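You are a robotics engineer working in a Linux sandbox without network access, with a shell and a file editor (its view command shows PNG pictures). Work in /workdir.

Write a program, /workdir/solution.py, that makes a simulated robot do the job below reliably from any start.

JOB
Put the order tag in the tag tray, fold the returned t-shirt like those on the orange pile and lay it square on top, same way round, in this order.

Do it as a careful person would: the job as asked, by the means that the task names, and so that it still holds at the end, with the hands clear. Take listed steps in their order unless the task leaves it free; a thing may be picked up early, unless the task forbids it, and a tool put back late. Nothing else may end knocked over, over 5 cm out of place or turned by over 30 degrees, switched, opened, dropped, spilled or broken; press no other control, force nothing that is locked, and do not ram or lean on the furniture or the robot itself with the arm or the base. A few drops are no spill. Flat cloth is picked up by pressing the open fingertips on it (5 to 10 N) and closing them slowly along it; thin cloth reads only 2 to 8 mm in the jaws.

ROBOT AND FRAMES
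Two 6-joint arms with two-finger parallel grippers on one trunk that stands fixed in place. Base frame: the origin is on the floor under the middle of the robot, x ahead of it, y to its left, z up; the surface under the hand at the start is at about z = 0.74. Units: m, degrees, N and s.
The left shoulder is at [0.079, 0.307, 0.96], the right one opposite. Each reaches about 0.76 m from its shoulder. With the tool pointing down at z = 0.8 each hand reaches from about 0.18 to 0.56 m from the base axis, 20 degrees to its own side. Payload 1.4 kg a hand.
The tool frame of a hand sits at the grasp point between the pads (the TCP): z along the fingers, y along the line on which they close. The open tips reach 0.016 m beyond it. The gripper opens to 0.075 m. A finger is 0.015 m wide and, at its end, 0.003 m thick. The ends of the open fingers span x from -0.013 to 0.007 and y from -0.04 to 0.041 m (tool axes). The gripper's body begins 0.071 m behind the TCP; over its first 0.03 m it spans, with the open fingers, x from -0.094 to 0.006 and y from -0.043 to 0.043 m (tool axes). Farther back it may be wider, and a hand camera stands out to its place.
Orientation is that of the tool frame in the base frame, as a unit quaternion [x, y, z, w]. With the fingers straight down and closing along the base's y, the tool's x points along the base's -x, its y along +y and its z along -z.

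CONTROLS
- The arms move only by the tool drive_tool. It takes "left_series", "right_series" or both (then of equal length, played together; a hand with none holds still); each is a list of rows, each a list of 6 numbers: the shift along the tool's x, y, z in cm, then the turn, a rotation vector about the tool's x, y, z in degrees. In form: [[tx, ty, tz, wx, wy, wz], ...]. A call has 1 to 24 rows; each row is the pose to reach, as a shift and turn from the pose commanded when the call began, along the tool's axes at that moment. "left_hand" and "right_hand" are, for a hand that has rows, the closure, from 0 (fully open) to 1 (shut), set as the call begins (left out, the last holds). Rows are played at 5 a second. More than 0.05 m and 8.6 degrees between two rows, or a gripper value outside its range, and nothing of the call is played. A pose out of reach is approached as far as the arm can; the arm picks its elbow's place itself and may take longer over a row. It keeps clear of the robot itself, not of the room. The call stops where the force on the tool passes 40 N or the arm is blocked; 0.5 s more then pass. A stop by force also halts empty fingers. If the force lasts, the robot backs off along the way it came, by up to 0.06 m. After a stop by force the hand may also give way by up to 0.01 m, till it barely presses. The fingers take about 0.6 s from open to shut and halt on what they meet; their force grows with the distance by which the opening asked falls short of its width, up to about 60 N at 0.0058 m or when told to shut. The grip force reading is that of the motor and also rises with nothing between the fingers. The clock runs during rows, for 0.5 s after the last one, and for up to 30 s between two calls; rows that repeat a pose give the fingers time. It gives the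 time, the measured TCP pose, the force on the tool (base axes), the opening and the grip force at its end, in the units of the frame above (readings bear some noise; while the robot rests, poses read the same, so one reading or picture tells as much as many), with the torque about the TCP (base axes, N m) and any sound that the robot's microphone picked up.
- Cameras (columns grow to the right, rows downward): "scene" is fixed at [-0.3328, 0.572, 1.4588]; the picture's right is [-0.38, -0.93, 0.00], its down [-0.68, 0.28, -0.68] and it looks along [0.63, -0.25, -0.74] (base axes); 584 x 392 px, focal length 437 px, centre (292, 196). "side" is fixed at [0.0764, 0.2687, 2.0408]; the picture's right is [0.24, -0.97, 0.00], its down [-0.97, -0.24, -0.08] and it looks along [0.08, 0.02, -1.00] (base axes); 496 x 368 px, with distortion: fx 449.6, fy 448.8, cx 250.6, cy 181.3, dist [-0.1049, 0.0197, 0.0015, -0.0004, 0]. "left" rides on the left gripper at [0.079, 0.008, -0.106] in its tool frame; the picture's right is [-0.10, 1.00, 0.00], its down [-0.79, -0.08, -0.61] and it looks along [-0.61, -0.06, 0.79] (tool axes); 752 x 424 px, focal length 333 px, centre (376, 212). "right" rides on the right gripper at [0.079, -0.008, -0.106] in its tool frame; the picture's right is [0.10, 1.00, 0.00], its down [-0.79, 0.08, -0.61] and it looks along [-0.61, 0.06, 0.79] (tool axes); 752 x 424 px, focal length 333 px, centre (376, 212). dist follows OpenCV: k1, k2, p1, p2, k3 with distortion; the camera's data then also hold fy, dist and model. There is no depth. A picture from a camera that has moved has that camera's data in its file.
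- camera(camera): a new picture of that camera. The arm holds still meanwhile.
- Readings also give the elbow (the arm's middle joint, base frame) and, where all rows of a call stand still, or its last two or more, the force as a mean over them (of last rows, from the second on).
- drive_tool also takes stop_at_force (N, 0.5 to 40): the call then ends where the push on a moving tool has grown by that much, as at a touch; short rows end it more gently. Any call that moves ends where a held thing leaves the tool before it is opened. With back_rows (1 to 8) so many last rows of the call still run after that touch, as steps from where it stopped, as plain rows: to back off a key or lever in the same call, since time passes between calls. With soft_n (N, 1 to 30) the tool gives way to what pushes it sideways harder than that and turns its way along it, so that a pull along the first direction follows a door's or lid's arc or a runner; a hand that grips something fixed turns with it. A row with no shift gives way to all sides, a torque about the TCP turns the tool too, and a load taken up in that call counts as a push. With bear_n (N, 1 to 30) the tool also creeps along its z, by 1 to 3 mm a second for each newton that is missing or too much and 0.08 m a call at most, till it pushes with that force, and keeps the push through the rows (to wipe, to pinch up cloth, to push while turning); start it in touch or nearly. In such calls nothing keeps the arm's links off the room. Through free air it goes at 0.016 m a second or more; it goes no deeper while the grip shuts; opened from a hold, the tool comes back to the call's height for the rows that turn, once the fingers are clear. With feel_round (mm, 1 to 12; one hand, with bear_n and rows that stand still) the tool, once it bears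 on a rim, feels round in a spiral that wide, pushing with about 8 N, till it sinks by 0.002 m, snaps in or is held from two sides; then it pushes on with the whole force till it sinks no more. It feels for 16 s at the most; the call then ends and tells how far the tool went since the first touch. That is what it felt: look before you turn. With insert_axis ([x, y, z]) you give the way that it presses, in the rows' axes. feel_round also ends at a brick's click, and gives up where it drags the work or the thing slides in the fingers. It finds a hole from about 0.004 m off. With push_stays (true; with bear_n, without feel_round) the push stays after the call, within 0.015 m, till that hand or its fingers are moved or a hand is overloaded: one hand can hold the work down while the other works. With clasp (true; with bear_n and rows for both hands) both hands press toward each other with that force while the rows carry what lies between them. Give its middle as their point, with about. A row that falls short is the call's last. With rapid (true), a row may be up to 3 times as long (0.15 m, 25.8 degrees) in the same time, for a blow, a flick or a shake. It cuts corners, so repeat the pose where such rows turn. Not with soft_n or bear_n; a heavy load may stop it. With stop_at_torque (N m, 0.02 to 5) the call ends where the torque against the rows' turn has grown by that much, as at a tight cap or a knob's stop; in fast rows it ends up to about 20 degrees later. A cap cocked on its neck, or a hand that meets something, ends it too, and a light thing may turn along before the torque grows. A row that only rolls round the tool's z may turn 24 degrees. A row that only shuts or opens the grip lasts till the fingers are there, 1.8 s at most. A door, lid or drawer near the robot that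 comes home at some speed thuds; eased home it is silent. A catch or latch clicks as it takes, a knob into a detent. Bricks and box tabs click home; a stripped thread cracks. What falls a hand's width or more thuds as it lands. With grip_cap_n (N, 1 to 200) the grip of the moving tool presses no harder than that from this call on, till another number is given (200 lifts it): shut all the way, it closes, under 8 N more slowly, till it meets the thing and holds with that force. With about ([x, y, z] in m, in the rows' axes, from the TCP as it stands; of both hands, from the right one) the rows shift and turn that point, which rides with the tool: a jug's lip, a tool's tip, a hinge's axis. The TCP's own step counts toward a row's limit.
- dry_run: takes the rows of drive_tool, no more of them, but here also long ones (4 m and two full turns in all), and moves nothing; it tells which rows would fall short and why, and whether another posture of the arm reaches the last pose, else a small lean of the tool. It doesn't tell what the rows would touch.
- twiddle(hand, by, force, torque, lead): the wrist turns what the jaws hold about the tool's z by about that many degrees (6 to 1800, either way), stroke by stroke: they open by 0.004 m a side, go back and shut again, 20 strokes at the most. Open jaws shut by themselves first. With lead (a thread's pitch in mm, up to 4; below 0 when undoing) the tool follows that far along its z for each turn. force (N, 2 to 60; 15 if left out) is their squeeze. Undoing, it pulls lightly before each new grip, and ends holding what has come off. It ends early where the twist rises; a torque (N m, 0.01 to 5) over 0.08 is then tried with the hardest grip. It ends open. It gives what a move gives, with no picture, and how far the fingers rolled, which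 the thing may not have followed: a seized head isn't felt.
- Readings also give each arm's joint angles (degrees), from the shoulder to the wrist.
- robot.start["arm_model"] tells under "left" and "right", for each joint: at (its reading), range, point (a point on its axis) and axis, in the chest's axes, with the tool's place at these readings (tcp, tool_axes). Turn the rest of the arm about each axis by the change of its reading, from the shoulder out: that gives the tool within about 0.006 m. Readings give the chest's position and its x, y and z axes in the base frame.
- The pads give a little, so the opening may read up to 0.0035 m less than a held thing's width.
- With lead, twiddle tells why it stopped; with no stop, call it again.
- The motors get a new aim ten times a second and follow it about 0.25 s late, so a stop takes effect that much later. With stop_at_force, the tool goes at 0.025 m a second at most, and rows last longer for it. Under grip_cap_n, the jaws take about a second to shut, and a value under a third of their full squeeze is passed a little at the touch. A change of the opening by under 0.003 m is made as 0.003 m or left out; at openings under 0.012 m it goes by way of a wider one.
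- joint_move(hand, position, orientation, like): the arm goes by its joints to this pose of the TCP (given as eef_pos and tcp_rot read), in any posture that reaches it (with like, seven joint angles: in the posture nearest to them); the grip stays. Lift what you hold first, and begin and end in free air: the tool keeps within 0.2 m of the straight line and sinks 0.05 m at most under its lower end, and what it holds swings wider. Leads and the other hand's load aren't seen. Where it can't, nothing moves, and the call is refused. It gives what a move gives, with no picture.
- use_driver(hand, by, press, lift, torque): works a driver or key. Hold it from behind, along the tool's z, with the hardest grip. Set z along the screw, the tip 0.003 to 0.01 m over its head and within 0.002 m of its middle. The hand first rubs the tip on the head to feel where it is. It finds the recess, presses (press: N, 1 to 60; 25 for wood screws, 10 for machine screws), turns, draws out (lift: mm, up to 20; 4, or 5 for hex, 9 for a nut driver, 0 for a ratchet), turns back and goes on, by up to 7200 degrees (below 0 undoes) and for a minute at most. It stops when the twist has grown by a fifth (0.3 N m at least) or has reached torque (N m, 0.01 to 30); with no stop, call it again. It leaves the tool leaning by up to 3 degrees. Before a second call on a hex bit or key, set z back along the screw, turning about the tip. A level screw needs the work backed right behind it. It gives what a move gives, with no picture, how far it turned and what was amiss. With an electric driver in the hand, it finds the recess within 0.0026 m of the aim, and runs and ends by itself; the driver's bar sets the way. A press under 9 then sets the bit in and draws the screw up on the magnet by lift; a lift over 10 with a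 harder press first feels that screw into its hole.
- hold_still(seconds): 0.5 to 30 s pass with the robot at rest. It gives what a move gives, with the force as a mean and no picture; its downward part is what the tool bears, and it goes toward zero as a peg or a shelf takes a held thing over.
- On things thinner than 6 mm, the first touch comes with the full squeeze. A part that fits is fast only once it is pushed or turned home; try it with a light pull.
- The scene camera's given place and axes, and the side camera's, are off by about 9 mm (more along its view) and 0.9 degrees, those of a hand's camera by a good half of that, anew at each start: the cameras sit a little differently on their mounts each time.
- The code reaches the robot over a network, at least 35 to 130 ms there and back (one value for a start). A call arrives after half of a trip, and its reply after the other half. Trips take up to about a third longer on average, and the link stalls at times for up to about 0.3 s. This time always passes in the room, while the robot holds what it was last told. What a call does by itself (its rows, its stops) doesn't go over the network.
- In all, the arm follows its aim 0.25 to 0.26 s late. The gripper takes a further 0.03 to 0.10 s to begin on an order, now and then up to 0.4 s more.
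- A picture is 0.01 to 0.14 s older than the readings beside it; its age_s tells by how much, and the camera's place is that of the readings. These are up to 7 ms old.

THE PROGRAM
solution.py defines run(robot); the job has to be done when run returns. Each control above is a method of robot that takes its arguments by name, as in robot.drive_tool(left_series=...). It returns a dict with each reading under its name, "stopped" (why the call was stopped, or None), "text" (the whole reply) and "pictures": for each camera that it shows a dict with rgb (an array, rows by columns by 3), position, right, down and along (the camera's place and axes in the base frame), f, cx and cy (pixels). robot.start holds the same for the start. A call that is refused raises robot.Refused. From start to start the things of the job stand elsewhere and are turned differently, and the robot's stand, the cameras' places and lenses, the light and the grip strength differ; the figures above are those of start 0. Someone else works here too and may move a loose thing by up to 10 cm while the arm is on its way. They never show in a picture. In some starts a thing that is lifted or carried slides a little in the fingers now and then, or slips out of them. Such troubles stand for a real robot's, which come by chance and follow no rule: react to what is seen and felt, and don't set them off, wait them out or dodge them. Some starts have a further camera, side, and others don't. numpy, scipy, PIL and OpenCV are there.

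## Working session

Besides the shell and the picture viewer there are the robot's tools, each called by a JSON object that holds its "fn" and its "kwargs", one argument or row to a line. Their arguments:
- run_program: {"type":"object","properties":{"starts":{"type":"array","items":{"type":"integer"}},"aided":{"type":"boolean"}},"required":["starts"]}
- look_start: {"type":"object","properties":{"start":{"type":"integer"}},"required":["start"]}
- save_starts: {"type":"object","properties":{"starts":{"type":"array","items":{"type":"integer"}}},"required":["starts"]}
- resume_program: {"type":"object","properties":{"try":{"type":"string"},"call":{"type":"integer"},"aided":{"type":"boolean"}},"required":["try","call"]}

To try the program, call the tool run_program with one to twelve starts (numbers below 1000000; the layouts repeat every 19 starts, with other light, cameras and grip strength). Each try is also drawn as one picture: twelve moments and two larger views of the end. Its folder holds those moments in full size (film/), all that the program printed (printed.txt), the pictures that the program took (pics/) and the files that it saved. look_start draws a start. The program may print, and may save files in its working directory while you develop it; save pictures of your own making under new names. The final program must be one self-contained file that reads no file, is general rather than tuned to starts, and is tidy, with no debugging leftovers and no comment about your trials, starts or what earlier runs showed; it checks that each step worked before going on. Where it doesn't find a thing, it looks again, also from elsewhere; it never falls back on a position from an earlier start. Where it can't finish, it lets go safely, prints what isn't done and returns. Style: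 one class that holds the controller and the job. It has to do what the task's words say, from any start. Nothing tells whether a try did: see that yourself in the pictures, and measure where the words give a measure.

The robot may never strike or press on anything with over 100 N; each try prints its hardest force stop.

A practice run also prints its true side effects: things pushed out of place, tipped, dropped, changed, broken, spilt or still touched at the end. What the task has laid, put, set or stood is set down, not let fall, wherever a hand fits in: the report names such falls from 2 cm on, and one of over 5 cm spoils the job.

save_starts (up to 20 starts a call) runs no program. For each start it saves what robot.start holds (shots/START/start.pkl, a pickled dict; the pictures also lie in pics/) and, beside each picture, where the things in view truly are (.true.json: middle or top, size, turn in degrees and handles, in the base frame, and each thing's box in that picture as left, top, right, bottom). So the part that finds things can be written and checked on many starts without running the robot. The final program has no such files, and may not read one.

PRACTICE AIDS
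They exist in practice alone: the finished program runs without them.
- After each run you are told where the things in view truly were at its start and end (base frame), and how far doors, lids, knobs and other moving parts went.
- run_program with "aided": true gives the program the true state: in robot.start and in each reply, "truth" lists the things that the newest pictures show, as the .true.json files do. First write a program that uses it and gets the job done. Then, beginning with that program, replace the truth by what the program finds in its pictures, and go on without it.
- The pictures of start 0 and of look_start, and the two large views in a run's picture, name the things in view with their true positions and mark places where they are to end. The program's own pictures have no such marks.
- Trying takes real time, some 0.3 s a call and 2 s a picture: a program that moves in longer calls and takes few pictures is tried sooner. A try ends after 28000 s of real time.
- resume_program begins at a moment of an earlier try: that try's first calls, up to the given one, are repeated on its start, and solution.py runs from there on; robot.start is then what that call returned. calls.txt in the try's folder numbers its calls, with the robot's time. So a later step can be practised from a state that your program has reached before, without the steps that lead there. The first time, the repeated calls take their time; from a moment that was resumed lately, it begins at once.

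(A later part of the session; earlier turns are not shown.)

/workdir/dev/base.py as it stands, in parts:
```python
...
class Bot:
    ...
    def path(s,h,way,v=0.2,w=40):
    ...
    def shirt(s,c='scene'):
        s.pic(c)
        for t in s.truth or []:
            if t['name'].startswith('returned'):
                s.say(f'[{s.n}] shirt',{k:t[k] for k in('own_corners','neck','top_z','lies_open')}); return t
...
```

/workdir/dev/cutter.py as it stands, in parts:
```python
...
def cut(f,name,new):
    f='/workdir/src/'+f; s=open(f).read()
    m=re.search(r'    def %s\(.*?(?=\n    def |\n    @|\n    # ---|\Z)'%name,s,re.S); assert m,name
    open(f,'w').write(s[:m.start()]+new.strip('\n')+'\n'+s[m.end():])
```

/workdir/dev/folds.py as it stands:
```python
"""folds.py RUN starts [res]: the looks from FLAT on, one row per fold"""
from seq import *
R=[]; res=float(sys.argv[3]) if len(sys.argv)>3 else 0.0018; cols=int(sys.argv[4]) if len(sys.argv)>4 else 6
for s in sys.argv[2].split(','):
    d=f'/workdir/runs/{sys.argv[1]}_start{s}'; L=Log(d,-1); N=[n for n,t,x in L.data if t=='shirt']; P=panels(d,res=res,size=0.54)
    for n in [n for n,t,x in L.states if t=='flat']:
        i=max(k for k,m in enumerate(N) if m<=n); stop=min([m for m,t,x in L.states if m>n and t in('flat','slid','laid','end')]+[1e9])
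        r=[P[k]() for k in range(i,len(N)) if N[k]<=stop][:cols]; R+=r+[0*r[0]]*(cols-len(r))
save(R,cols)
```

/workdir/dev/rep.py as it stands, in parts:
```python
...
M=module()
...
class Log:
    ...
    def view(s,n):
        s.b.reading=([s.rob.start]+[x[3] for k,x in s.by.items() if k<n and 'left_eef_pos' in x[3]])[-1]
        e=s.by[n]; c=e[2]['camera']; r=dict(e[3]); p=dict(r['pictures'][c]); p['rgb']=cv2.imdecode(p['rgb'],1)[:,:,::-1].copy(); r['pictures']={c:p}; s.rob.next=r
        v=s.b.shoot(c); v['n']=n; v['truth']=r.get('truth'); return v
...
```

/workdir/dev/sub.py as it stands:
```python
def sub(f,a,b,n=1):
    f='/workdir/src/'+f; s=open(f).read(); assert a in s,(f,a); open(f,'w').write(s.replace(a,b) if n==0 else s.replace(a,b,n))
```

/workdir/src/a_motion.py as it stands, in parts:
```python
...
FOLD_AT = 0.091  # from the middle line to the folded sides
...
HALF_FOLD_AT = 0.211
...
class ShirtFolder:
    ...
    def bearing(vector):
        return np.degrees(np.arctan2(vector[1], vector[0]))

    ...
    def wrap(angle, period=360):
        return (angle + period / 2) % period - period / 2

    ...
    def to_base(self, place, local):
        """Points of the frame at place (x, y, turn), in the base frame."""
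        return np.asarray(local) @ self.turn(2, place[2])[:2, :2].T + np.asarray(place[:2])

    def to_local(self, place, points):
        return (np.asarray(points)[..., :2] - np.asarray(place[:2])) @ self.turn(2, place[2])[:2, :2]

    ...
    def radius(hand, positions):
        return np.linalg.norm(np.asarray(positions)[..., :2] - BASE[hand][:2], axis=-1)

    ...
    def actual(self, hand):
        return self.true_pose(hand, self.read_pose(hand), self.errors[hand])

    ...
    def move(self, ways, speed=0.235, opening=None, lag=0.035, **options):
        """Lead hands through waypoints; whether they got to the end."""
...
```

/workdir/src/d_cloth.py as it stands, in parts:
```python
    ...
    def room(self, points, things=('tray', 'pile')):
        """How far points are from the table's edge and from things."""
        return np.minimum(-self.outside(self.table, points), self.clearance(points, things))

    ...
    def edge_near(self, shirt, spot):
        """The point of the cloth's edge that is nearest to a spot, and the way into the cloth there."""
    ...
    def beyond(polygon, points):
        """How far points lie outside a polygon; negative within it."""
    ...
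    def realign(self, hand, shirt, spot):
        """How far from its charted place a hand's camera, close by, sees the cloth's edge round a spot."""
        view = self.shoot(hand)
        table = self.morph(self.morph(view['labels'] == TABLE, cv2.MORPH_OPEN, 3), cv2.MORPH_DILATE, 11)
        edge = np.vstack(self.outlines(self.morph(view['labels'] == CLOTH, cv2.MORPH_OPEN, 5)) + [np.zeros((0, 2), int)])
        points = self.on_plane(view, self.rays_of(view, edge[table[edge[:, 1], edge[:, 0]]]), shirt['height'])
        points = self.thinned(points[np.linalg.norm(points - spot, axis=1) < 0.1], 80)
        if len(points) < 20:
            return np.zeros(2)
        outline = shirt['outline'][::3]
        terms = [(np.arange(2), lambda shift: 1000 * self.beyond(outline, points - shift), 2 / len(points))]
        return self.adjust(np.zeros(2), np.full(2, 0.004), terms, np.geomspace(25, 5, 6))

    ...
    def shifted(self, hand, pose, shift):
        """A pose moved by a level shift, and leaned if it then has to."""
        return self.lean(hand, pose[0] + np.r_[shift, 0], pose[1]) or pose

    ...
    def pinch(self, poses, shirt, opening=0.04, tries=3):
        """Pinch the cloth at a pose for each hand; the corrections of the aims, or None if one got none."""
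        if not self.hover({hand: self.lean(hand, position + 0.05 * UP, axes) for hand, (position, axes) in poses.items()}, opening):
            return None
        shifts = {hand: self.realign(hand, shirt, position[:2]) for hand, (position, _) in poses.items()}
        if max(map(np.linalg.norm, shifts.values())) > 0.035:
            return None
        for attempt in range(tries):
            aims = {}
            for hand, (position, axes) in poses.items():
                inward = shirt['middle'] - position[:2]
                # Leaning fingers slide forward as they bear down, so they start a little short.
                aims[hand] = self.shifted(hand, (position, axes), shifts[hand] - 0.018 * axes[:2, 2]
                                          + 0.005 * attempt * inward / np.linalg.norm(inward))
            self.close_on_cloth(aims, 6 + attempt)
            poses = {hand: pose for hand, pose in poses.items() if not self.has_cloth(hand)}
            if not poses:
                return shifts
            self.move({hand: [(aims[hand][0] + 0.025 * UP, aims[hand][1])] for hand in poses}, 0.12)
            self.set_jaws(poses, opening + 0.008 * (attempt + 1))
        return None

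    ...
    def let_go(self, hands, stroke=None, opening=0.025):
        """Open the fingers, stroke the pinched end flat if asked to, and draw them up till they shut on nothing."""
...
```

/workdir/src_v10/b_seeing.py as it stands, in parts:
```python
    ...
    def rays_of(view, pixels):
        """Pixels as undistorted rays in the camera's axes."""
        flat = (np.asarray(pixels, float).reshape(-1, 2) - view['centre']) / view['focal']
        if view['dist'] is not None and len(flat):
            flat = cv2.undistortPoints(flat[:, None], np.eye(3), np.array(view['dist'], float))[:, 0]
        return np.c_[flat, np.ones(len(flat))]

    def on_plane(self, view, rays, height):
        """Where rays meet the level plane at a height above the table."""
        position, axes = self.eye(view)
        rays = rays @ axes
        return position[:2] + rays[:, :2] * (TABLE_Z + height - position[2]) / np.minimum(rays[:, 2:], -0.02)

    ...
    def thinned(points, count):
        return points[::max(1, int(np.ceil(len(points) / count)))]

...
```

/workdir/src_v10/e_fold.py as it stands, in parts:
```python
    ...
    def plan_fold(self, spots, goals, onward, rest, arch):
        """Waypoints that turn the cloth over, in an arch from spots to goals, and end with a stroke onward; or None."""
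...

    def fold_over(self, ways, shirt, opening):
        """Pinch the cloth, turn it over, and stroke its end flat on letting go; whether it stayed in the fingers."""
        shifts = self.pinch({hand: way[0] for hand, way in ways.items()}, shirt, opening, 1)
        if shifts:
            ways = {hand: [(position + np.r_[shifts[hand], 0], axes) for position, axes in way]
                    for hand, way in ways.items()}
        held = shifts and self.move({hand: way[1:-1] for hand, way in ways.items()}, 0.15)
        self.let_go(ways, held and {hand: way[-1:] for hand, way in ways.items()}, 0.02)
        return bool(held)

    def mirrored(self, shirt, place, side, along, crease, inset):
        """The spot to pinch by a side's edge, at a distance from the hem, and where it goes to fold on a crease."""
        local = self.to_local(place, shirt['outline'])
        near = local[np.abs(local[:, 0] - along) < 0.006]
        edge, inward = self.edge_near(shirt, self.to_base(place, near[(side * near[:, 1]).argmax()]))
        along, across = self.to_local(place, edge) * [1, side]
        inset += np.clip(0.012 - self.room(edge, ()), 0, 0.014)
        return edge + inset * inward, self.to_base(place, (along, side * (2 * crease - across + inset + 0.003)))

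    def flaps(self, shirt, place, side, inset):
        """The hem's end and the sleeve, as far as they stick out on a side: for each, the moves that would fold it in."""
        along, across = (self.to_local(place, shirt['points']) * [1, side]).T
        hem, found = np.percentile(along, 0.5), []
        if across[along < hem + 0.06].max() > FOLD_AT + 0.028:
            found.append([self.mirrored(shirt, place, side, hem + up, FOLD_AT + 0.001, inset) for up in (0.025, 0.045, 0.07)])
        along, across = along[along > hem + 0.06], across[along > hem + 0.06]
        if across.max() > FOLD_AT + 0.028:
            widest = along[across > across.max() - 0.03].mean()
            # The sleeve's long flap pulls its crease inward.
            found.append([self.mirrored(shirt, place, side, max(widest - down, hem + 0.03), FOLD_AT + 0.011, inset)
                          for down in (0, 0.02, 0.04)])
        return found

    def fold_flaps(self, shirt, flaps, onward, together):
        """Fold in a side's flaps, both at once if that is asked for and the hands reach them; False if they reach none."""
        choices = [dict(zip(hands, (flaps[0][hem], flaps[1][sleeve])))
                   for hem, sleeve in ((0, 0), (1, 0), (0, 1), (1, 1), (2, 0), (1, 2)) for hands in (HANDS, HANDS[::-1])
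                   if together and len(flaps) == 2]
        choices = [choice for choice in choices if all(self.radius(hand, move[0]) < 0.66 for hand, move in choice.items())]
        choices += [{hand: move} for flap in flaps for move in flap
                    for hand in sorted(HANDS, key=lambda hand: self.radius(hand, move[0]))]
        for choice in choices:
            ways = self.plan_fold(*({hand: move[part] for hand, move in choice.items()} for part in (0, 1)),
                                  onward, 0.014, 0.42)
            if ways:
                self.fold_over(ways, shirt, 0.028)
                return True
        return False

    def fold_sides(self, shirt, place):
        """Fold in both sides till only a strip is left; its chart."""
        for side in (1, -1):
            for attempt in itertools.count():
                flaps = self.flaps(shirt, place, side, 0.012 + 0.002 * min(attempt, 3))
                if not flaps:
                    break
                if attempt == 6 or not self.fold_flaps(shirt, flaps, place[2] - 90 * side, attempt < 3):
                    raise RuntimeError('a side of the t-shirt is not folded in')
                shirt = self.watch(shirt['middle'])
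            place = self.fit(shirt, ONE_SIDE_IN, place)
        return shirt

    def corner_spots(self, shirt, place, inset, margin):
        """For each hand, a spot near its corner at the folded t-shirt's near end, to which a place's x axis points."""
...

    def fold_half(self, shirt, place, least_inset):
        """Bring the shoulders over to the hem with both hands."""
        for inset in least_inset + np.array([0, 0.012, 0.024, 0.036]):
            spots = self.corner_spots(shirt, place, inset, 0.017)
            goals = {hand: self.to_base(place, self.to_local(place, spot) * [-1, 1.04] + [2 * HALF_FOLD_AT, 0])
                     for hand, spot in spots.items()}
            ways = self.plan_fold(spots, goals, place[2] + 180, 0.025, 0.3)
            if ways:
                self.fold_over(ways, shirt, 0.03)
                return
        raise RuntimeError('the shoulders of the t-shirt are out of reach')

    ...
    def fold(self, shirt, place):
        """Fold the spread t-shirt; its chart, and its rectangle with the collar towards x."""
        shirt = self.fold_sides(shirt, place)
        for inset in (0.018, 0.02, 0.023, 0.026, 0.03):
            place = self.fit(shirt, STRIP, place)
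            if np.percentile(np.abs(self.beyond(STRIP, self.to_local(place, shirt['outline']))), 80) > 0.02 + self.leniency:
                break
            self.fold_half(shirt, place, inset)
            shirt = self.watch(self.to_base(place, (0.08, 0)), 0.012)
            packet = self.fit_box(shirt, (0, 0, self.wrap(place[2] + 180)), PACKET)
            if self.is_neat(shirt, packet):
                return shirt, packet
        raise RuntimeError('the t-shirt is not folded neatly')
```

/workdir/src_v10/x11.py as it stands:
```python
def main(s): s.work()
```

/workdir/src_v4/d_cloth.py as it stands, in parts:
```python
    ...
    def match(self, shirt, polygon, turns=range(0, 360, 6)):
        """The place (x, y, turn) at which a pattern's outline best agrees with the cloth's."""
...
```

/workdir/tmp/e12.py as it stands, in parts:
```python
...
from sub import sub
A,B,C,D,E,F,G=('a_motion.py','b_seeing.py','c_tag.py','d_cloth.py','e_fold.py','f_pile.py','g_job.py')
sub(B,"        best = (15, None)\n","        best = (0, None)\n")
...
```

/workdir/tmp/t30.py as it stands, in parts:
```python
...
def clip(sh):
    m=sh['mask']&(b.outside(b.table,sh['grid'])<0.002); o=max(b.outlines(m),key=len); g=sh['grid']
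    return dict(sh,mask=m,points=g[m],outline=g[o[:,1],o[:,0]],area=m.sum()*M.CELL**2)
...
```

```bash
cd /workdir/dev && export OMP_NUM_THREADS=1 && cat > ../tmp/t81.py <<'EOF'
import sys,re; sys.path.insert(0,'/workdir/dev')
from rep import *
R=[]
for d in sorted(sum([glob.glob(f'/workdir/runs/{r}_start*') for r in sys.argv[1:]],[])):
    if d.endswith('037_start58'): continue
    L=Log(d,-1); b=L.b; N=sorted(L.by)
    P=[(int(m[1]),m[2],np.array(m[3].split(),float),np.array(m[4].split(),float)/1000) for l in open(d+'/trace.txt') for m in [re.match(r'\[(\d+)\] \S+ pinch (\w+) \[(.*?)\] shift \[(.*?)\]',l)] if m]
    for n in N:
        e=L.by[n]
        if e[1]!='drive_tool' or 'bear_n' not in e[2] or not(e[2].get('left_hand')==1 or e[2].get('right_hand')==1): continue
        st=[(m,t) for m,t,x in L.states if m<n and t in('flat','strip','packet','slid','laid','fold_and_pile','put_tag_in_tray')]
        phase=st[-1][1] if st else '?'; prev=L.by[n-1][3]
        sh=[x for m,t,x in L.data if t=='shirt' and m<n]
        for h in M.HANDS:
            if h+'_series' not in e[2] or prev[h+'_grip_width']>.037 or phase not in('flat','strip','packet'): continue
            q=[p for p in P if p[1]==h and n<=p[0]<n+4]
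            if not q: continue
            b.reading=prev; p,A=b.actual(h); tip=(p+.015*A[:,2])[:2]-q[0][3]; O=sh[-1]['outline']
            hd=b.bearing(A[:2,1])-90; loc=b.to_local((*tip,hd),O)
            def run(ax,sg):
                k=(np.abs(loc[:,1-ax])<.003)&(sg*loc[:,ax]>-.012); return round(1000*(sg*loc[k,ax]).min()) if k.any() else None
            R.append((phase,h,round(b.radius(h,p),2),d[-11:],n,round(prev[h+'_grip_width']*1000),round(np.degrees(np.arccos(-A[2,2]))),'hd',round(b.wrap(hd)),'fwd',run(0,1),'back',run(0,-1),'l',run(1,1),'r',run(1,-1),'off',np.round(1000*b.to_local((*q[0][2],hd),tip)).tolist(),'W',round(1000*e[3][h+'_grip_width'],1),'EMPTY'*(e[3][h+'_grip_width']<.0008)))
for r in sorted(R):
    if r[0]!='flat' or r[2]>.55 and abs(r[8])<50: print(*r)
EOF
python ../tmp/t81.py 034 036 037
```

```text
flat left 0.56 034_start30 416 28 37 hd -29 fwd 23 back 58 l 373 r 21 off [2.0, 1.0] W 2.0 
flat left 0.56 037_start59 392 28 36 hd -43 fwd 20 back 135 l 435 r 22 off [2.0, 0.0] W 2.3 
flat left 0.58 034_start24 389 28 36 hd -42 fwd 18 back 30 l 433 r 15 off [2.0, 0.0] W 2.3 
flat left 0.58 034_start28 247 28 37 hd -42 fwd 21 back 100 l 448 r 21 off [2.0, 1.0] W 1.8 
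flat left 0.58 034_start37 330 28 36 hd -41 fwd 17 back 68 l 441 r 22 off [3.0, -1.0] W 3.4 
flat left 0.58 036_start46 252 28 37 hd -12 fwd 20 back 357 l 11 r -12 off [12.0, 0.0] W 3.1 
flat left 0.58 037_start59 419 28 37 hd -31 fwd 43 back 21 l 11 r -11 off [4.0, -1.0] W 2.1 
flat left 0.58 037_start75 302 28 36 hd -30 fwd 87 back 17 l 12 r -12 off [8.0, -0.0] W 0.0 EMPTY
flat left 0.59 034_start21 388 28 36 hd -43 fwd 20 back 138 l 442 r 16 off [3.0, -0.0] W 3.5 
flat left 0.59 036_start46 277 28 37 hd -12 fwd 36 back 354 l 8 r -10 off [9.0, 2.0] W 3.1 
flat left 0.59 036_start46 326 28 37 hd -13 fwd 33 back 72 l 11 r -11 off [14.0, 0.0] W 3.1 
flat left 0.59 036_start48 385 28 37 hd -16 fwd 37 back 25 l 9 r -10 off [6.0, 0.0] W 2.0 
flat left 0.59 037_start66 406 28 36 hd -46 fwd 111 back 15 l 15 r 320 off [7.0, 0.0] W 0.0 EMPTY
flat left 0.59 037_start68 453 28 37 hd -16 fwd 50 back 54 l 9 r -10 off [4.0, 1.0] W 2.2 
flat left 0.59 037_start75 331 28 36 hd -45 fwd 111 back 16 l 14 r 357 off [7.0, 1.0] W 0.0 EMPTY
flat left 0.6 034_start21 415 28 37 hd -15 fwd 25 back 43 l 12 r -12 off [11.0, -1.0] W 2.2 
flat left 0.6 034_start27 282 28 37 hd -10 fwd 37 back 169 l 8 r -10 off [15.0, 1.0] W 2.3 
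flat left 0.6 034_start31 238 28 37 hd -16 fwd 30 back 68 l 11 r -12 off [10.0, -0.0] W 3.0 
flat left 0.6 034_start37 363 36 35 hd -45 fwd 75 back 16 l 15 r 345 off [7.0, -4.0] W 1.4 
flat left 0.6 036_start53 287 28 37 hd -14 fwd 42 back 59 l 12 r 247 off [2.0, -0.0] W 2.3 
flat left 0.61 034_start22 322 36 37 hd -46 fwd 78 back 21 l 18 r 332 off [8.0, -4.0] W 2.2 
flat left 0.61 034_start24 422 36 37 hd -47 fwd 45 back 20 l 23 r 331 off [13.0, -3.0] W 2.1 
flat left 0.61 036_start41 372 36 37 hd -30 fwd 48 back 24 l 14 r 257 off [9.0, -2.0] W 2.0 
flat left 0.61 036_start49 388 28 36 hd -14 fwd 22 back 48 l 12 r -12 off [8.0, -1.0] W 3.1 
flat left 0.61 036_start51 249 28 37 hd -45 fwd 17 back 14 l 11 r -11 off [12.0, 4.0] W 1.8 
flat left 0.61 036_start56 305 36 37 hd -45 fwd 73 back 19 l 18 r 360 off [10.0, -4.0] W 0.9 
flat left 0.61 037_start60 390 28 37 hd -29 fwd 57 back 26 l 12 r 273 off [12.0, 1.0] W 1.9 
flat left 0.61 037_start64 570 28 37 hd -18 fwd 44 back 336 l 12 r -12 off [7.0, 1.0] W 2.0 
flat left 0.61 037_start66 377 28 36 hd -30 fwd 56 back 19 l 12 r -12 off [9.0, 1.0] W 0.0 EMPTY
flat left 0.61 037_start70 415 28 37 hd -46 fwd 17 back 18 l 14 r 315 off [12.0, 3.0] W 2.4 
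flat left 0.61 037_start75 358 28 37 hd 0 fwd 59 back 314 l 18 r 235 off [11.0, -1.0] W 2.1 
flat left 0.62 034_start28 273 28 37 hd -14 fwd 30 back 35 l 12 r -12 off [8.0, -0.0] W 2.0 
flat left 0.62 036_start39 451 28 37 hd -46 fwd -8 back 6 l 7 r -11 off [4.0, 1.0] W 1.4 
flat left 0.62 037_start66 433 28 37 hd 0 fwd 56 back 332 l 16 r 217 off [14.0, -2.0] W 2.7 
flat left 0.62 037_start75 747 28 36 hd -30 fwd 51 back 22 l 12 r -12 off [11.0, 1.0] W 1.8 
flat left 0.63 034_start30 443 28 38 hd -15 fwd 6 back -7 l 10 r -10 off [18.0, 2.0] W 3.5 
flat right 0.58 034_start30 416 28 36 hd 15 fwd 18 back 49 l 305 r 13 off [3.0, -1.0] W 3.2 
flat right 0.58 036_start48 358 28 37 hd 16 fwd 48 back 103 l -11 r 11 off [15.0, 1.0] W 3.1 
flat right 0.58 036_start51 221 28 36 hd 15 fwd 42 back 18 l -10 r 10 off [1.0, 2.0] W 2.1 
flat right 0.58 037_start59 392 28 37 hd 16 fwd 30 back 75 l -11 r 10 off [15.0, -2.0] W 2.9 
flat right 0.58 037_start70 387 28 36 hd 15 fwd 44 back 49 l -12 r 12 off [3.0, 1.0] W 3.6 
flat right 0.59 034_start24 389 28 37 hd 46 fwd -12 back 8 l -11 r 10 off [9.0, -3.0] W 3.0 
flat right 0.59 034_start27 256 28 36 hd 7 fwd 32 back 104 l 282 r 12 off [10.0, 3.0] W 3.2 
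flat right 0.6 034_start21 388 28 37 hd 30 fwd 21 back 23 l -12 r 12 off [17.0, -3.0] W 2.7 
flat right 0.6 034_start29 325 28 37 hd 15 fwd 19 back 85 l -12 r 12 off [16.0, 0.0] W 3.0 
flat right 0.6 036_start41 337 28 36 hd 45 fwd 73 back 13 l -12 r 12 off [7.0, -0.0] W 2.2 
flat right 0.6 037_start60 362 28 37 hd 45 fwd -11 back 11 l -11 r 10 off [4.0, -0.0] W 2.3 
flat right 0.6 037_start61 423 28 37 hd 32 fwd 26 back 35 l 334 r 13 off [17.0, -1.0] W 2.5 
flat right 0.6 037_start64 546 28 37 hd 45 fwd -11 back 11 l 400 r 24 off [8.0, -0.0] W 2.2 
flat right 0.61 034_start28 247 28 37 hd 29 fwd 52 back 23 l -11 r 10 off [10.0, -1.0] W 2.7 
flat right 0.61 034_start37 330 28 37 hd 30 fwd 53 back 22 l -11 r 11 off [11.0, -1.0] W 1.9 
flat right 0.61 036_start49 361 28 37 hd 30 fwd 25 back 15 l 356 r 13 off [11.0, -2.0] W 2.2 
flat right 0.61 036_start53 261 28 37 hd 30 fwd 19 back 16 l -12 r 12 off [13.0, -3.0] W 1.6 
flat right 0.61 036_start56 271 28 37 hd 29 fwd 53 back 29 l -11 r 9 off [14.0, -2.0] W 2.6 
flat right 0.61 037_start68 426 28 37 hd 30 fwd 22 back 22 l 349 r 14 off [11.0, -0.0] W 2.5 
flat right 0.61 037_start75 226 28 37 hd -1 fwd 24 back 346 l 299 r 14 off [13.0, 1.0] W 3.2 
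flat right 0.62 034_start22 290 28 36 hd 31 fwd 63 back 24 l -11 r 10 off [8.0, -0.0] W 2.6 
flat right 0.62 034_start31 211 28 37 hd 32 fwd 23 back 18 l 316 r 15 off [13.0, -1.0] W 2.1 
flat right 0.62 036_start39 401 28 37 hd 17 fwd 47 back 328 l -12 r 12 off [3.0, -1.0] W 2.5 
flat right 0.62 037_start66 350 28 37 hd 29 fwd 44 back 24 l 337 r 13 off [13.0, -1.0] W 2.5 
flat right 0.62 037_start75 719 28 37 hd 15 fwd 33 back 73 l -12 r 10 off [11.0, -1.0] W 2.4 
packet left 0.29 037_start59 470 30 34 hd -77 fwd -10 back 8 l -12 r 12 off [-3.0, 0.0] W 0.0 EMPTY
packet left 0.29 037_start59 496 30 34 hd -77 fwd -11 back 10 l -10 r 10 off [-1.0, -1.0] W 0.0 EMPTY
packet left 0.29 037_start59 522 30 36 hd -77 fwd -11 back 10 l 52 r 12 off [-1.0, -1.0] W 0.0 EMPTY
packet left 0.31 037_start59 548 30 28 hd -91 fwd -12 back 12 l 388 r 19 off [-1.0, -1.0] W 3.6 
packet left 0.34 037_start75 433 30 36 hd -88 fwd -7 back 5 l -11 r 5 off [1.0, -1.0] W 0.0 EMPTY
packet left 0.34 037_start75 459 30 36 hd -87 fwd -9 back 7 l -10 r 8 off [1.0, -2.0] W 0.0 EMPTY
packet left 0.35 037_start75 485 30 36 hd -87 fwd -7 back 7 l -11 r 11 off [1.0, -2.0] W 0.0 EMPTY
packet left 0.35 037_start75 511 30 36 hd -87 fwd -9 back 9 l 388 r 17 off [1.0, 0.0] W 0.0 EMPTY
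packet right 0.3 037_start59 470 30 28 hd 91 fwd 168 back 14 l 9 r -12 off [-0.0, 1.0] W 2.3 
packet right 0.3 037_start59 496 30 28 hd 90 fwd -12 back 12 l 13 r 332 off [-0.0, 1.0] W 1.8 
packet right 0.3 037_start59 522 30 28 hd 90 fwd -12 back 12 l 15 r 313 off [-0.0, 2.0] W 2.1 
packet right 0.3 037_start59 548 30 36 hd 89 fwd 167 back 13 l 14 r 271 off [-1.0, 1.0] W 1.8 
packet right 0.34 037_start75 433 30 36 hd 86 fwd -5 back 5 l 9 r -9 off [-2.0, 0.0] W 0.0 EMPTY
packet right 0.34 037_start75 459 30 36 hd 85 fwd -8 back 5 l 11 r -11 off [-1.0, 1.0] W 0.0 EMPTY
packet right 0.34 037_start75 485 30 36 hd 85 fwd -9 back 9 l 12 r -12 off [-1.0, 1.0] W 1.4 
packet right 0.35 037_start75 511 30 36 hd 84 fwd -7 back 7 l 14 r 250 off [-0.0, 1.0] W 1.4 
strip left 0.24 036_start46 351 35 28 hd -109 fwd -5 back 1 l -7 r 2 off [-1.0, -0.0] W 1.6 
strip left 0.29 036_start49 415 35 28 hd -90 fwd 0 back -3 l -1 r -4 off [-1.0, -1.0] W 1.8 
strip left 0.29 037_start64 618 30 21 hd 84 fwd 11 back -11 l 14 r 56 off [-0.0, -1.0] W 1.0 
strip left 0.29 037_start70 441 30 36 hd -90 fwd -8 back 3 l -8 r 5 off [-2.0, -0.0] W 1.8 
strip left 0.3 037_start59 444 30 28 hd -94 fwd 73 back 12 l -8 r 8 off [-1.0, -0.0] W 0.0 EMPTY
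strip left 0.33 034_start31 262 35 20 hd -91 fwd 164 back 14 l 395 r 12 off [-0.0, 0.0] W 5.4 
strip left 0.33 037_start68 480 30 37 hd -82 fwd 157 back 12 l 220 r 18 off [0.0, 1.0] W 2.2 
strip left 0.33 037_start75 774 30 36 hd -87 fwd -10 back 10 l -10 r 7 off [-1.0, -1.0] W 1.8 
strip left 0.34 037_start60 416 30 36 hd -89 fwd 146 back 14 l -11 r 8 off [0.0, 0.0] W 2.3 
strip left 0.34 037_start66 482 30 36 hd -86 fwd 143 back 12 l 287 r 17 off [0.0, -0.0] W 3.0 
strip left 0.35 037_start75 407 30 36 hd -87 fwd -12 back 9 l 400 r 12 off [1.0, -0.0] W 0.0 EMPTY
strip right 0.29 037_start68 480 30 36 hd 88 fwd -11 back 11 l 12 r -12 off [0.0, -2.0] W 3.6 
strip right 0.3 034_start31 262 35 28 hd 90 fwd 156 back 14 l 14 r 329 off [0.0, 0.0] W 2.4 
strip right 0.3 037_start59 444 30 36 hd 92 fwd -10 back 10 l 11 r -11 off [-1.0, -1.0] W 2.3 
strip right 0.31 037_start70 441 30 26 hd 80 fwd -5 back 4 l 5 r -11 off [-2.0, 0.0] W 2.1 
strip right 0.32 036_start49 415 35 20 hd -52 fwd 14 back 17 l -8 r 8 off [-1.0, -1.0] W 2.2 
strip right 0.34 037_start60 416 30 28 hd 104 fwd -9 back 8 l 10 r -11 off [-2.0, -1.0] W 2.7 
strip right 0.34 037_start75 407 30 36 hd 85 fwd -9 back 9 l 12 r -12 off [2.0, 0.0] W 2.1 
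strip right 0.34 037_start75 774 30 28 hd 76 fwd -7 back 7 l 12 r 58 off [-1.0, 1.0] W 1.8 
strip right 0.35 037_start66 482 30 28 hd 105 fwd 45 back 12 l 16 r 421 off [1.0, 2.0] W 3.0 
strip right 0.4 036_start46 351 35 13 hd -44 fwd 27 back 26 l -11 r 11 off [-2.0, -0.0] W 2.3 
strip right 0.56 037_start64 618 30 37 hd 65 fwd -11 back 11 l 13 r 393 off [1.0, -2.0] W 3.0 
```

```bash
cd /workdir/dev && export OMP_NUM_THREADS=1 && python folds.py 037 61,64,59,66 0.0017 6
```

```text
(no output)
```

View /workdir/tmp/m.png

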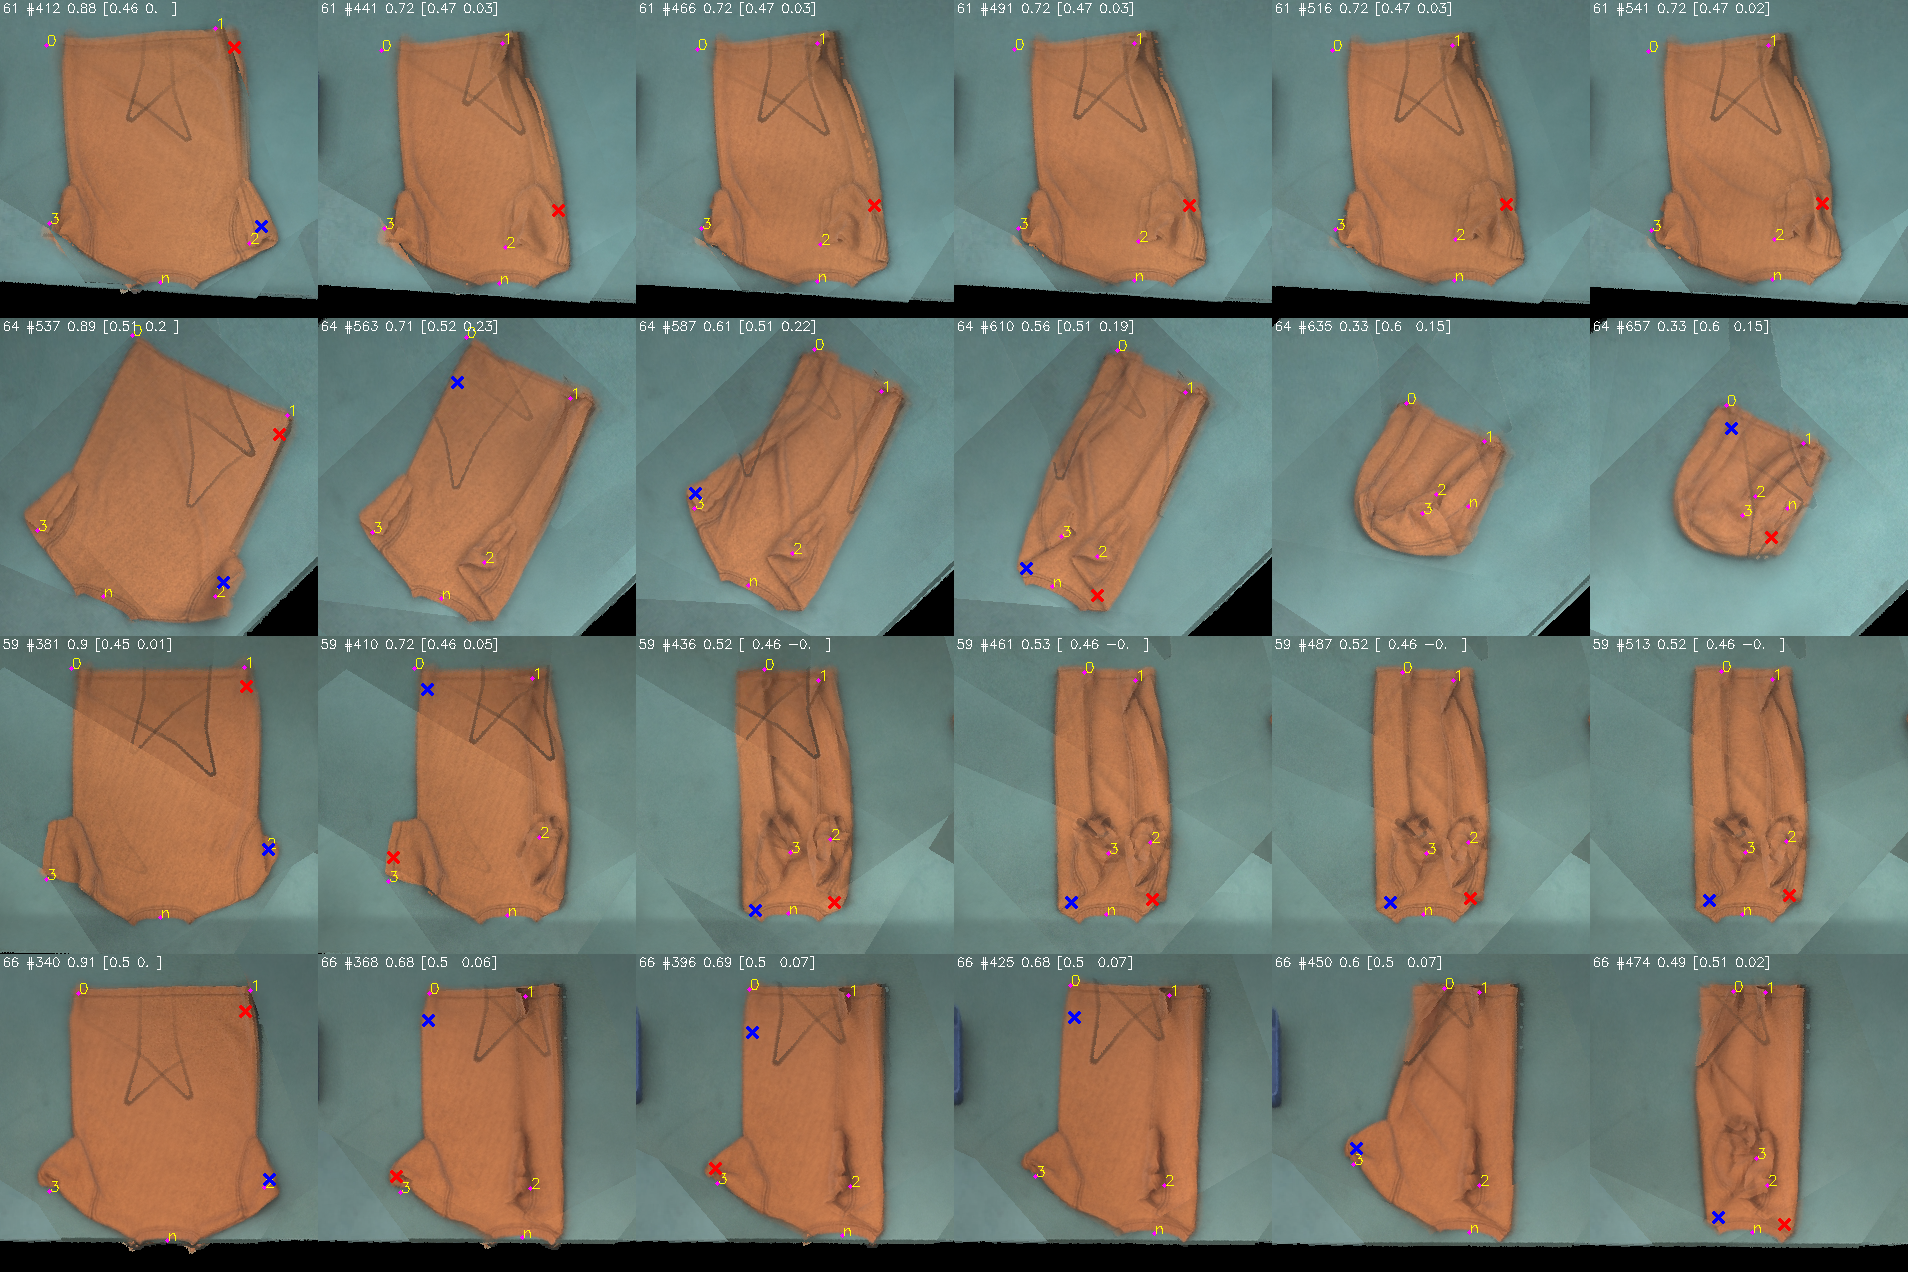

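```bash
cd /workdir/dev && export OMP_NUM_THREADS=1 && cat > /tmp/e4.py <<'EOF'
from sub import sub
from cutter import cut
sub('d_cloth.py',"""        points = self.on_plane(view, self.rays_of(view, edge[table[edge[:, 1], edge[:, 0]]]), shirt['height'])
        points = self.thinned(points[np.linalg.norm(points - spot, axis=1) < 0.1], 80)
        if len(points) < 20:
            return np.zeros(2)
        outline = shirt['outline'][::3]
        terms = [(np.arange(2), lambda shift: 1000 * self.beyond(outline, points - shift), 2 / len(points))]
""","""        rays = self.rays_of(view, edge[table[edge[:, 1], edge[:, 0]]])
        rays = self.thinned(rays[np.linalg.norm(self.on_plane(view, rays, shirt['height']) - spot, axis=1) < 0.1], 80)
        if len(rays) < 20:
            return np.zeros(2)
        # An edge that faces the camera shows its foot, one that faces away its top.
        points = np.array([self.on_plane(view, rays, height) for height in (0.003, shirt['height'] + 0.002)])
        outline = shirt['outline'][::3]
        terms = [(np.arange(2), lambda shift: 1000 * self.beyond(outline, points - shift).min(axis=0), 2 / len(rays))]
""")
sub('d_cloth.py',"""                # Leaning fingers slide forward as they bear down, so they start a little short.
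                aims[hand] = self.shifted(hand, (position, axes), shifts[hand] - 0.018 * axes[:2, 2]
                                          + 0.005 * attempt * inward / np.linalg.norm(inward))
""","""                # On a stretched arm, leaning fingers slide forward as they bear down, so they start a little short.
                short = np.interp(self.radius(hand, position), (0.35, 0.6), (0.0, 0.016)) * axes[:2, 2]
                aims[hand] = self.shifted(hand, (position, axes),
                                          shifts[hand] - short + 0.005 * attempt * inward / np.linalg.norm(inward))
""")
cut('e_fold.py','fold_over','''
    def fold_over(self, ways, shirt, opening, tries):
        """Pinch the cloth, turn it over if all its layers are held, and stroke its end flat on letting go."""
        shifts = self.pinch({hand: way[0] for hand, way in ways.items()}, shirt, opening, tries)
        held = shifts and min(map(self.grip_width, ways)) > 0.0012
        if held:
            ways = {hand: [(position + np.r_[np.clip(shifts[hand], -0.008, 0.008), 0], axes) for position, axes in way]
                    for hand, way in ways.items()}
            held = self.move({hand: way[1:-1] for hand, way in ways.items()}, 0.15)
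        self.let_go(ways, held and {hand: way[-1:] for hand, way in ways.items()}, 0.02)
''')
cut('e_fold.py','mirrored','''
    def mirrored(self, shirt, place, side, along, inset):
        """The spot to pinch by a side's edge, at a distance from the hem, and where it goes to fold the side in."""
        local = self.to_local(place, shirt['outline'])
        near = local[np.abs(local[:, 0] - along) < 0.006]
        edge, inward = self.edge_near(shirt, self.to_base(place, near[(side * near[:, 1]).argmax()]))
        along, across = self.to_local(place, edge) * [1, side]
        inset += np.clip(0.012 - self.room(edge, ()), 0, 0.014)
        # A long flap pulls its crease inward, a short one springs back.
        crease = FOLD_AT + np.interp(across, (0.12, 0.155, 0.19), (-0.012, 0.001, 0.011))
        return edge + inset * inward, self.to_base(place, (along, side * (2 * crease - across + inset + 0.003)))
''')
sub('e_fold.py',"hem + up, FOLD_AT + 0.001, inset)","hem + up, inset)")
sub('e_fold.py',"""            # The sleeve's long flap pulls its crease inward.
            found.append([self.mirrored(shirt, place, side, max(widest - down, hem + 0.03), FOLD_AT + 0.011, inset)
                          for down in (0, 0.02, 0.04)])
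""","""            found.append([self.mirrored(shirt, place, side, max(widest - down, hem + 0.03), inset) for down in (0, 0.02, 0.04)])
""")
sub('e_fold.py',"self.fold_over(ways, shirt, 0.028)","self.fold_over(ways, shirt, 0.03, 2)")
sub('e_fold.py',"0.012 + 0.002 * min(attempt, 3))","0.013 + 0.002 * min(attempt, 3))")
sub('e_fold.py',"attempt == 6 or not self.fold_flaps(shirt, flaps, place[2] - 90 * side, attempt < 3)","attempt == 5 or not self.fold_flaps(shirt, flaps, place[2] - 90 * side, attempt == 0)")
cut('e_fold.py','fold_half','''
    def fold_half(self, shirt, place, attempt):
        """Bring the shoulders over to the hem with both hands; with each attempt they pinch farther in."""
        for inset in 0.018 + 0.002 * attempt + np.array([0, 0.012, 0.024, 0.036]):
            spots = self.corner_spots(shirt, place, inset, 0.017 + 0.005 * attempt)
            goals = {hand: self.to_base(place, self.to_local(place, spot) * [-1, 1.04] + [2 * HALF_FOLD_AT, 0])
                     for hand, spot in spots.items()}
            ways = self.plan_fold(spots, goals, place[2] + 180, 0.025, 0.3)
            if ways:
                self.fold_over(ways, shirt, 0.03 + 0.003 * attempt, 1)
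                return
        raise RuntimeError('the shoulders of the t-shirt are out of reach')
''')
sub('e_fold.py',"for inset in (0.018, 0.02, 0.023, 0.026, 0.03):","for attempt in range(4):")
sub('e_fold.py',"self.fold_half(shirt, place, inset)","self.fold_half(shirt, place, attempt)")
EOF
PYTHONPATH=. python /tmp/e4.py; cd .. && ./mk.sh src/x11.py; cd dev; cat rep.py; cat > ../tmp/t82.py <<'EOF'
import sys,re; sys.path.insert(0,'/workdir/dev')
from rep import *
for d in sys.argv[1:]:
    d='/workdir/runs/'+d; L=Log(d,-1); b=L.b
    P=[(int(m[1]),m[2],np.array(m[3].split(),float),np.array(m[4].split(),float)) for l in open(d+'/trace.txt') for m in [re.match(r'\[(\d+)\] \S+ pinch (\w+) \[(.*?)\] shift \[(.*?)\]',l)] if m]
    out=[]
    for n,h,spot,sh in P:
        k=max(m for m,e in L.by.items() if m<n and e[1]=='camera' and e[2]['camera']==h); m,x=[(m,x) for m,t,x in L.data if t=='shirt' and m<n][-1]
        ht=0.012 if any(t=='packet' and abs(q-m)<1 for q,t,_ in L.states) else .005
        v=L.view(k); b.shoot=lambda c:v
        out.append(f"{n}{h[0]}{'*' if ht>.01 else ''} {sh.astype(int)}>{np.round(1000*b.realign(h,dict(outline=x['outline'],height=ht),spot)).astype(int)}".replace('  ',' ').replace('[ ','['))
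    print(d[-11:],'; '.join(out))
EOF
python ../tmp/t82.py 037_start59 037_start75 037_start60 037_start70
```

```text
"""offline access to a logged try"""
import sys; sys.path.insert(0,'/workdir/dev')
from fake import *
import glob
np.set_printoptions(precision=3,suppress=True,linewidth=200)
M=module()
def entries(d):
    out=[]
    with open(d+'/log.pkl','rb') as f:
        while True:
            try: out.append(pickle.load(f))
            except EOFError: return out
class One:
    def __init__(s,start): s.start=start
    def camera(s,camera): return s.next
class Log:
    def __init__(s,d,state=None):
        s.E=entries(d); st=dict(s.E[0][3]); st['pictures']={c:{'rgb':cv2.imread(f'{d}/pics/000_{c}.png')[:,:,::-1]} for c in s.E[0][4] if os.path.exists(f'{d}/pics/000_{c}.png')}; s.rob=One(st); s.b=M.ShirtFolder(s.rob)
        s.states=[(e[0],e[2],e[3]) for e in s.E if e[1]=='state']; s.shots=[e[0] for e in s.E if e[1]=='camera']; s.by={e[0]:e for e in s.E if e[1] not in('state','start','data')}
        s.data=[(e[0],e[2],e[3]) for e in s.E if e[1]=='data']
        s.truth={}
        for e in s.by.values():
            for t in e[3].get('truth') or []:
                if not(t['name'].startswith('folded') and t['centre'][2]<0.785): s.truth.setdefault(t['name'],t)
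        if state is not None: s.use(state)
    def use(s,i):
        for k,v in s.states[i][2].items():
            if k!='truth': setattr(s.b,k,v)
        s.b.errors={k:np.r_[v,np.zeros(17)][:17] for k,v in s.b.errors.items()}
    def view(s,n):
        s.b.reading=([s.rob.start]+[x[3] for k,x in s.by.items() if k<n and 'left_eef_pos' in x[3]])[-1]
        e=s.by[n]; c=e[2]['camera']; r=dict(e[3]); p=dict(r['pictures'][c]); p['rgb']=cv2.imdecode(p['rgb'],1)[:,:,::-1].copy(); r['pictures']={c:p}; s.rob.next=r
        v=s.b.shoot(c); v['n']=n; v['truth']=r.get('truth'); return v
    def views(s,a=0,b=1e9): return [s.view(n) for n in s.shots if a<=n<=b]
PAL=np.array([[60,60,60],[130,130,60],[255,60,0],[0,110,255],[0,255,255],[200,230,255]],'u1')
def tile(T,cols):
    h=max(t.shape[0] for t in T); w=max(t.shape[1] for t in T); T=[np.pad(t,((0,h-t.shape[0]),(0,w-t.shape[1]),(0,0))) for t in T]
    while len(T)%cols: T.append(0*T[0])
    return np.vstack([np.hstack(T[i:i+cols]) for i in range(0,len(T),cols)])
def save(T,cols,scale=1,name='m'):
    im=tile(T,cols); cv2.imwrite(f'/workdir/tmp/{name}.png',cv2.resize(im,None,fx=scale,fy=scale,interpolation=cv2.INTER_AREA))
037_start59 125l [-3 -1]>[-2 -1]; 125r [0 -5]>[0 0]; 160l [2 4]>[0 0]; 160r [-1 -3]>[-8 23]; 193l [1 0]>[0 0]; 193r [1 -2]>[10 30]; 227l [1 3]>[0 0]; 227r [-6 -3]>[0 0]; 260l [-1 1]>[-6 -4]; 260r [-4 -6]>[0 0]; 294l [18 2]>[0 0]; 294r [-3 -7]>[0 0]; 325l [0 2]>[0 0]; 325r [-1 -2]>[0 0]; 358l [-2 2]>[0 0]; 358r [-4 -4]>[0 0]; 392l [3 -8]>[-2 -27]; 392r [-11 -8]>[0 0]; 419l [-1 2]>[0 0]; 419r [-2 -7]>[0 0]; 446l [1 0]>[0 0]; 446r [0 -6]>[0 1]; 472l* [-4 11]>[0 0]; 472r* [-1 -10]>[0 0]; 498l* [-4 13]>[0 0]; 498r* [-1 -11]>[0 0]; 524l* [-4 13]>[0 0]; 524r* [0 -12]>[0 0]; 548l* [-2 8]>[47 -2]; 548r* [0 -13]>[0 1]; 767l*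 [-2 7]>[0 0]; 767r* [-1 -7]>[0 0]; 946l [-1 3]>[0 0]; 946r [-4 -3]>[0 0]; 978l [0 4]>[0 0]; 978r [-1 -3]>[2 3]; 1010l [1 2]>[0 0]; 1010r [-4 -5]>[0 0]
037_start75 133l [11 5]>[9 4]; 133r [4 -8]>[4 -11]; 163l [-3 3]>[0 0]; 163r [2 -9]>[0 6]; 195l [-3 0]>[0 0]; 195r [0 -6]>[-2 -3]; 226r [-4 -7]>[0 -19]; 251r [-4 -8]>[-6 2]; 274r [-2 -8]>[-8 5]; 304l [-2 6]>[0 0]; 304r [0 -3]>[0 0]; 333l [-1 7]>[0 0]; 333r [1 -2]>[0 0]; 358l [-6 1]>[0 0]; 382l [-4 2]>[0 0]; 409l [2 -1]>[0 0]; 409r [0 -3]>[0 0]; 435l* [3 10]>[0 0]; 435r* [-1 -12]>[0 0]; 461l* [3 8]>[0 0]; 461r* [0 -10]>[0 0]; 487l* [3 9]>[0 0]; 487r* [-1 -11]>[0 0]; 513l* [3 10]>[0 0]; 513r* [0 -11]>[0 0]; 558l [-4 0]>[0 0]; 558r [-2 -2]>[-3 -21]; 588l [0 3]>[0 0]; 588r [0 -3]>[0 0]; 620l [5 -1]>[0 0]; 620r [2 -5]>[0 0]; 653l [-2 2]>[0 0]; 653r [-1 -7]>[0 0]; 687l [-4 2]>[0 0]; 687r [-3 -7]>[0 0]; 719l [-1 -18]>[-5 25]; 719r [-3 -8]>[0 0]; 747l [-3 4]>[0 0]; 747r [-3 11]>[0 0]; 774l [4 0]>[0 0]; 774r [1 0]>[0 0]; 897l* [-4 -3]>[0 0]; 897r* [0 -12]>[0 0]
037_start60 133l [-4 3]>[-2 2]; 133r [-6 -2]>[-3 -9]; 169l [-1 0]>[0 0]; 169r [2 2]>[-3 2]; 201l [0 0]>[0 0]; 201r [-1 -2]>[7 0]; 233l [-1 0]>[0 0]; 233r [-1 -2]>[1 -2]; 264l [-3 -3]>[0 0]; 264r [0 -3]>[-1 0]; 296l [-1 0]>[0 0]; 296r [-1 -2]>[-1 8]; 330l [-3 3]>[0 0]; 330r [0 -1]>[3 0]; 362l [2 -13]>[-9 18]; 362r [1 3]>[0 -2]; 390l [-3 2]>[0 0]; 390r [0 16]>[0 0]; 416l [2 3]>[0 0]; 416r [3 2]>[0 0]; 574l* [-4 -2]>[0 0]; 574r* [-2 -4]>[0 0]
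037_start70 127l [0 4]>[0 3]; 127r [1 2]>[0 5]; 159l [2 4]>[5 0]; 159r [4 10]>[-22 -25]; 199l [0 -1]>[0 0]; 199r [0 2]>[13 13]; 226l [-2 6]>[0 0]; 226r [2 -5]>[0 0]; 255l [-4 0]>[0 0]; 255r [-1 14]>[0 0]; 287l [4 4]>[0 0]; 287r [3 5]>[-3 2]; 323l [2 2]>[0 0]; 323r [-1 9]>[0 0]; 356l [-3 6]>[0 0]; 356r [0 1]>[-1 -2]; 387l [9 -15]>[9 3]; 387r [0 0]>[0 0]; 415l [-3 7]>[0 0]; 415r [-4 12]>[0 0]; 441l [-1 -1]>[0 0]; 441r [-2 2]>[0 -1]; 634l* [1 2]>[0 0]; 634r* [-1 -2]>[-3 6]
```

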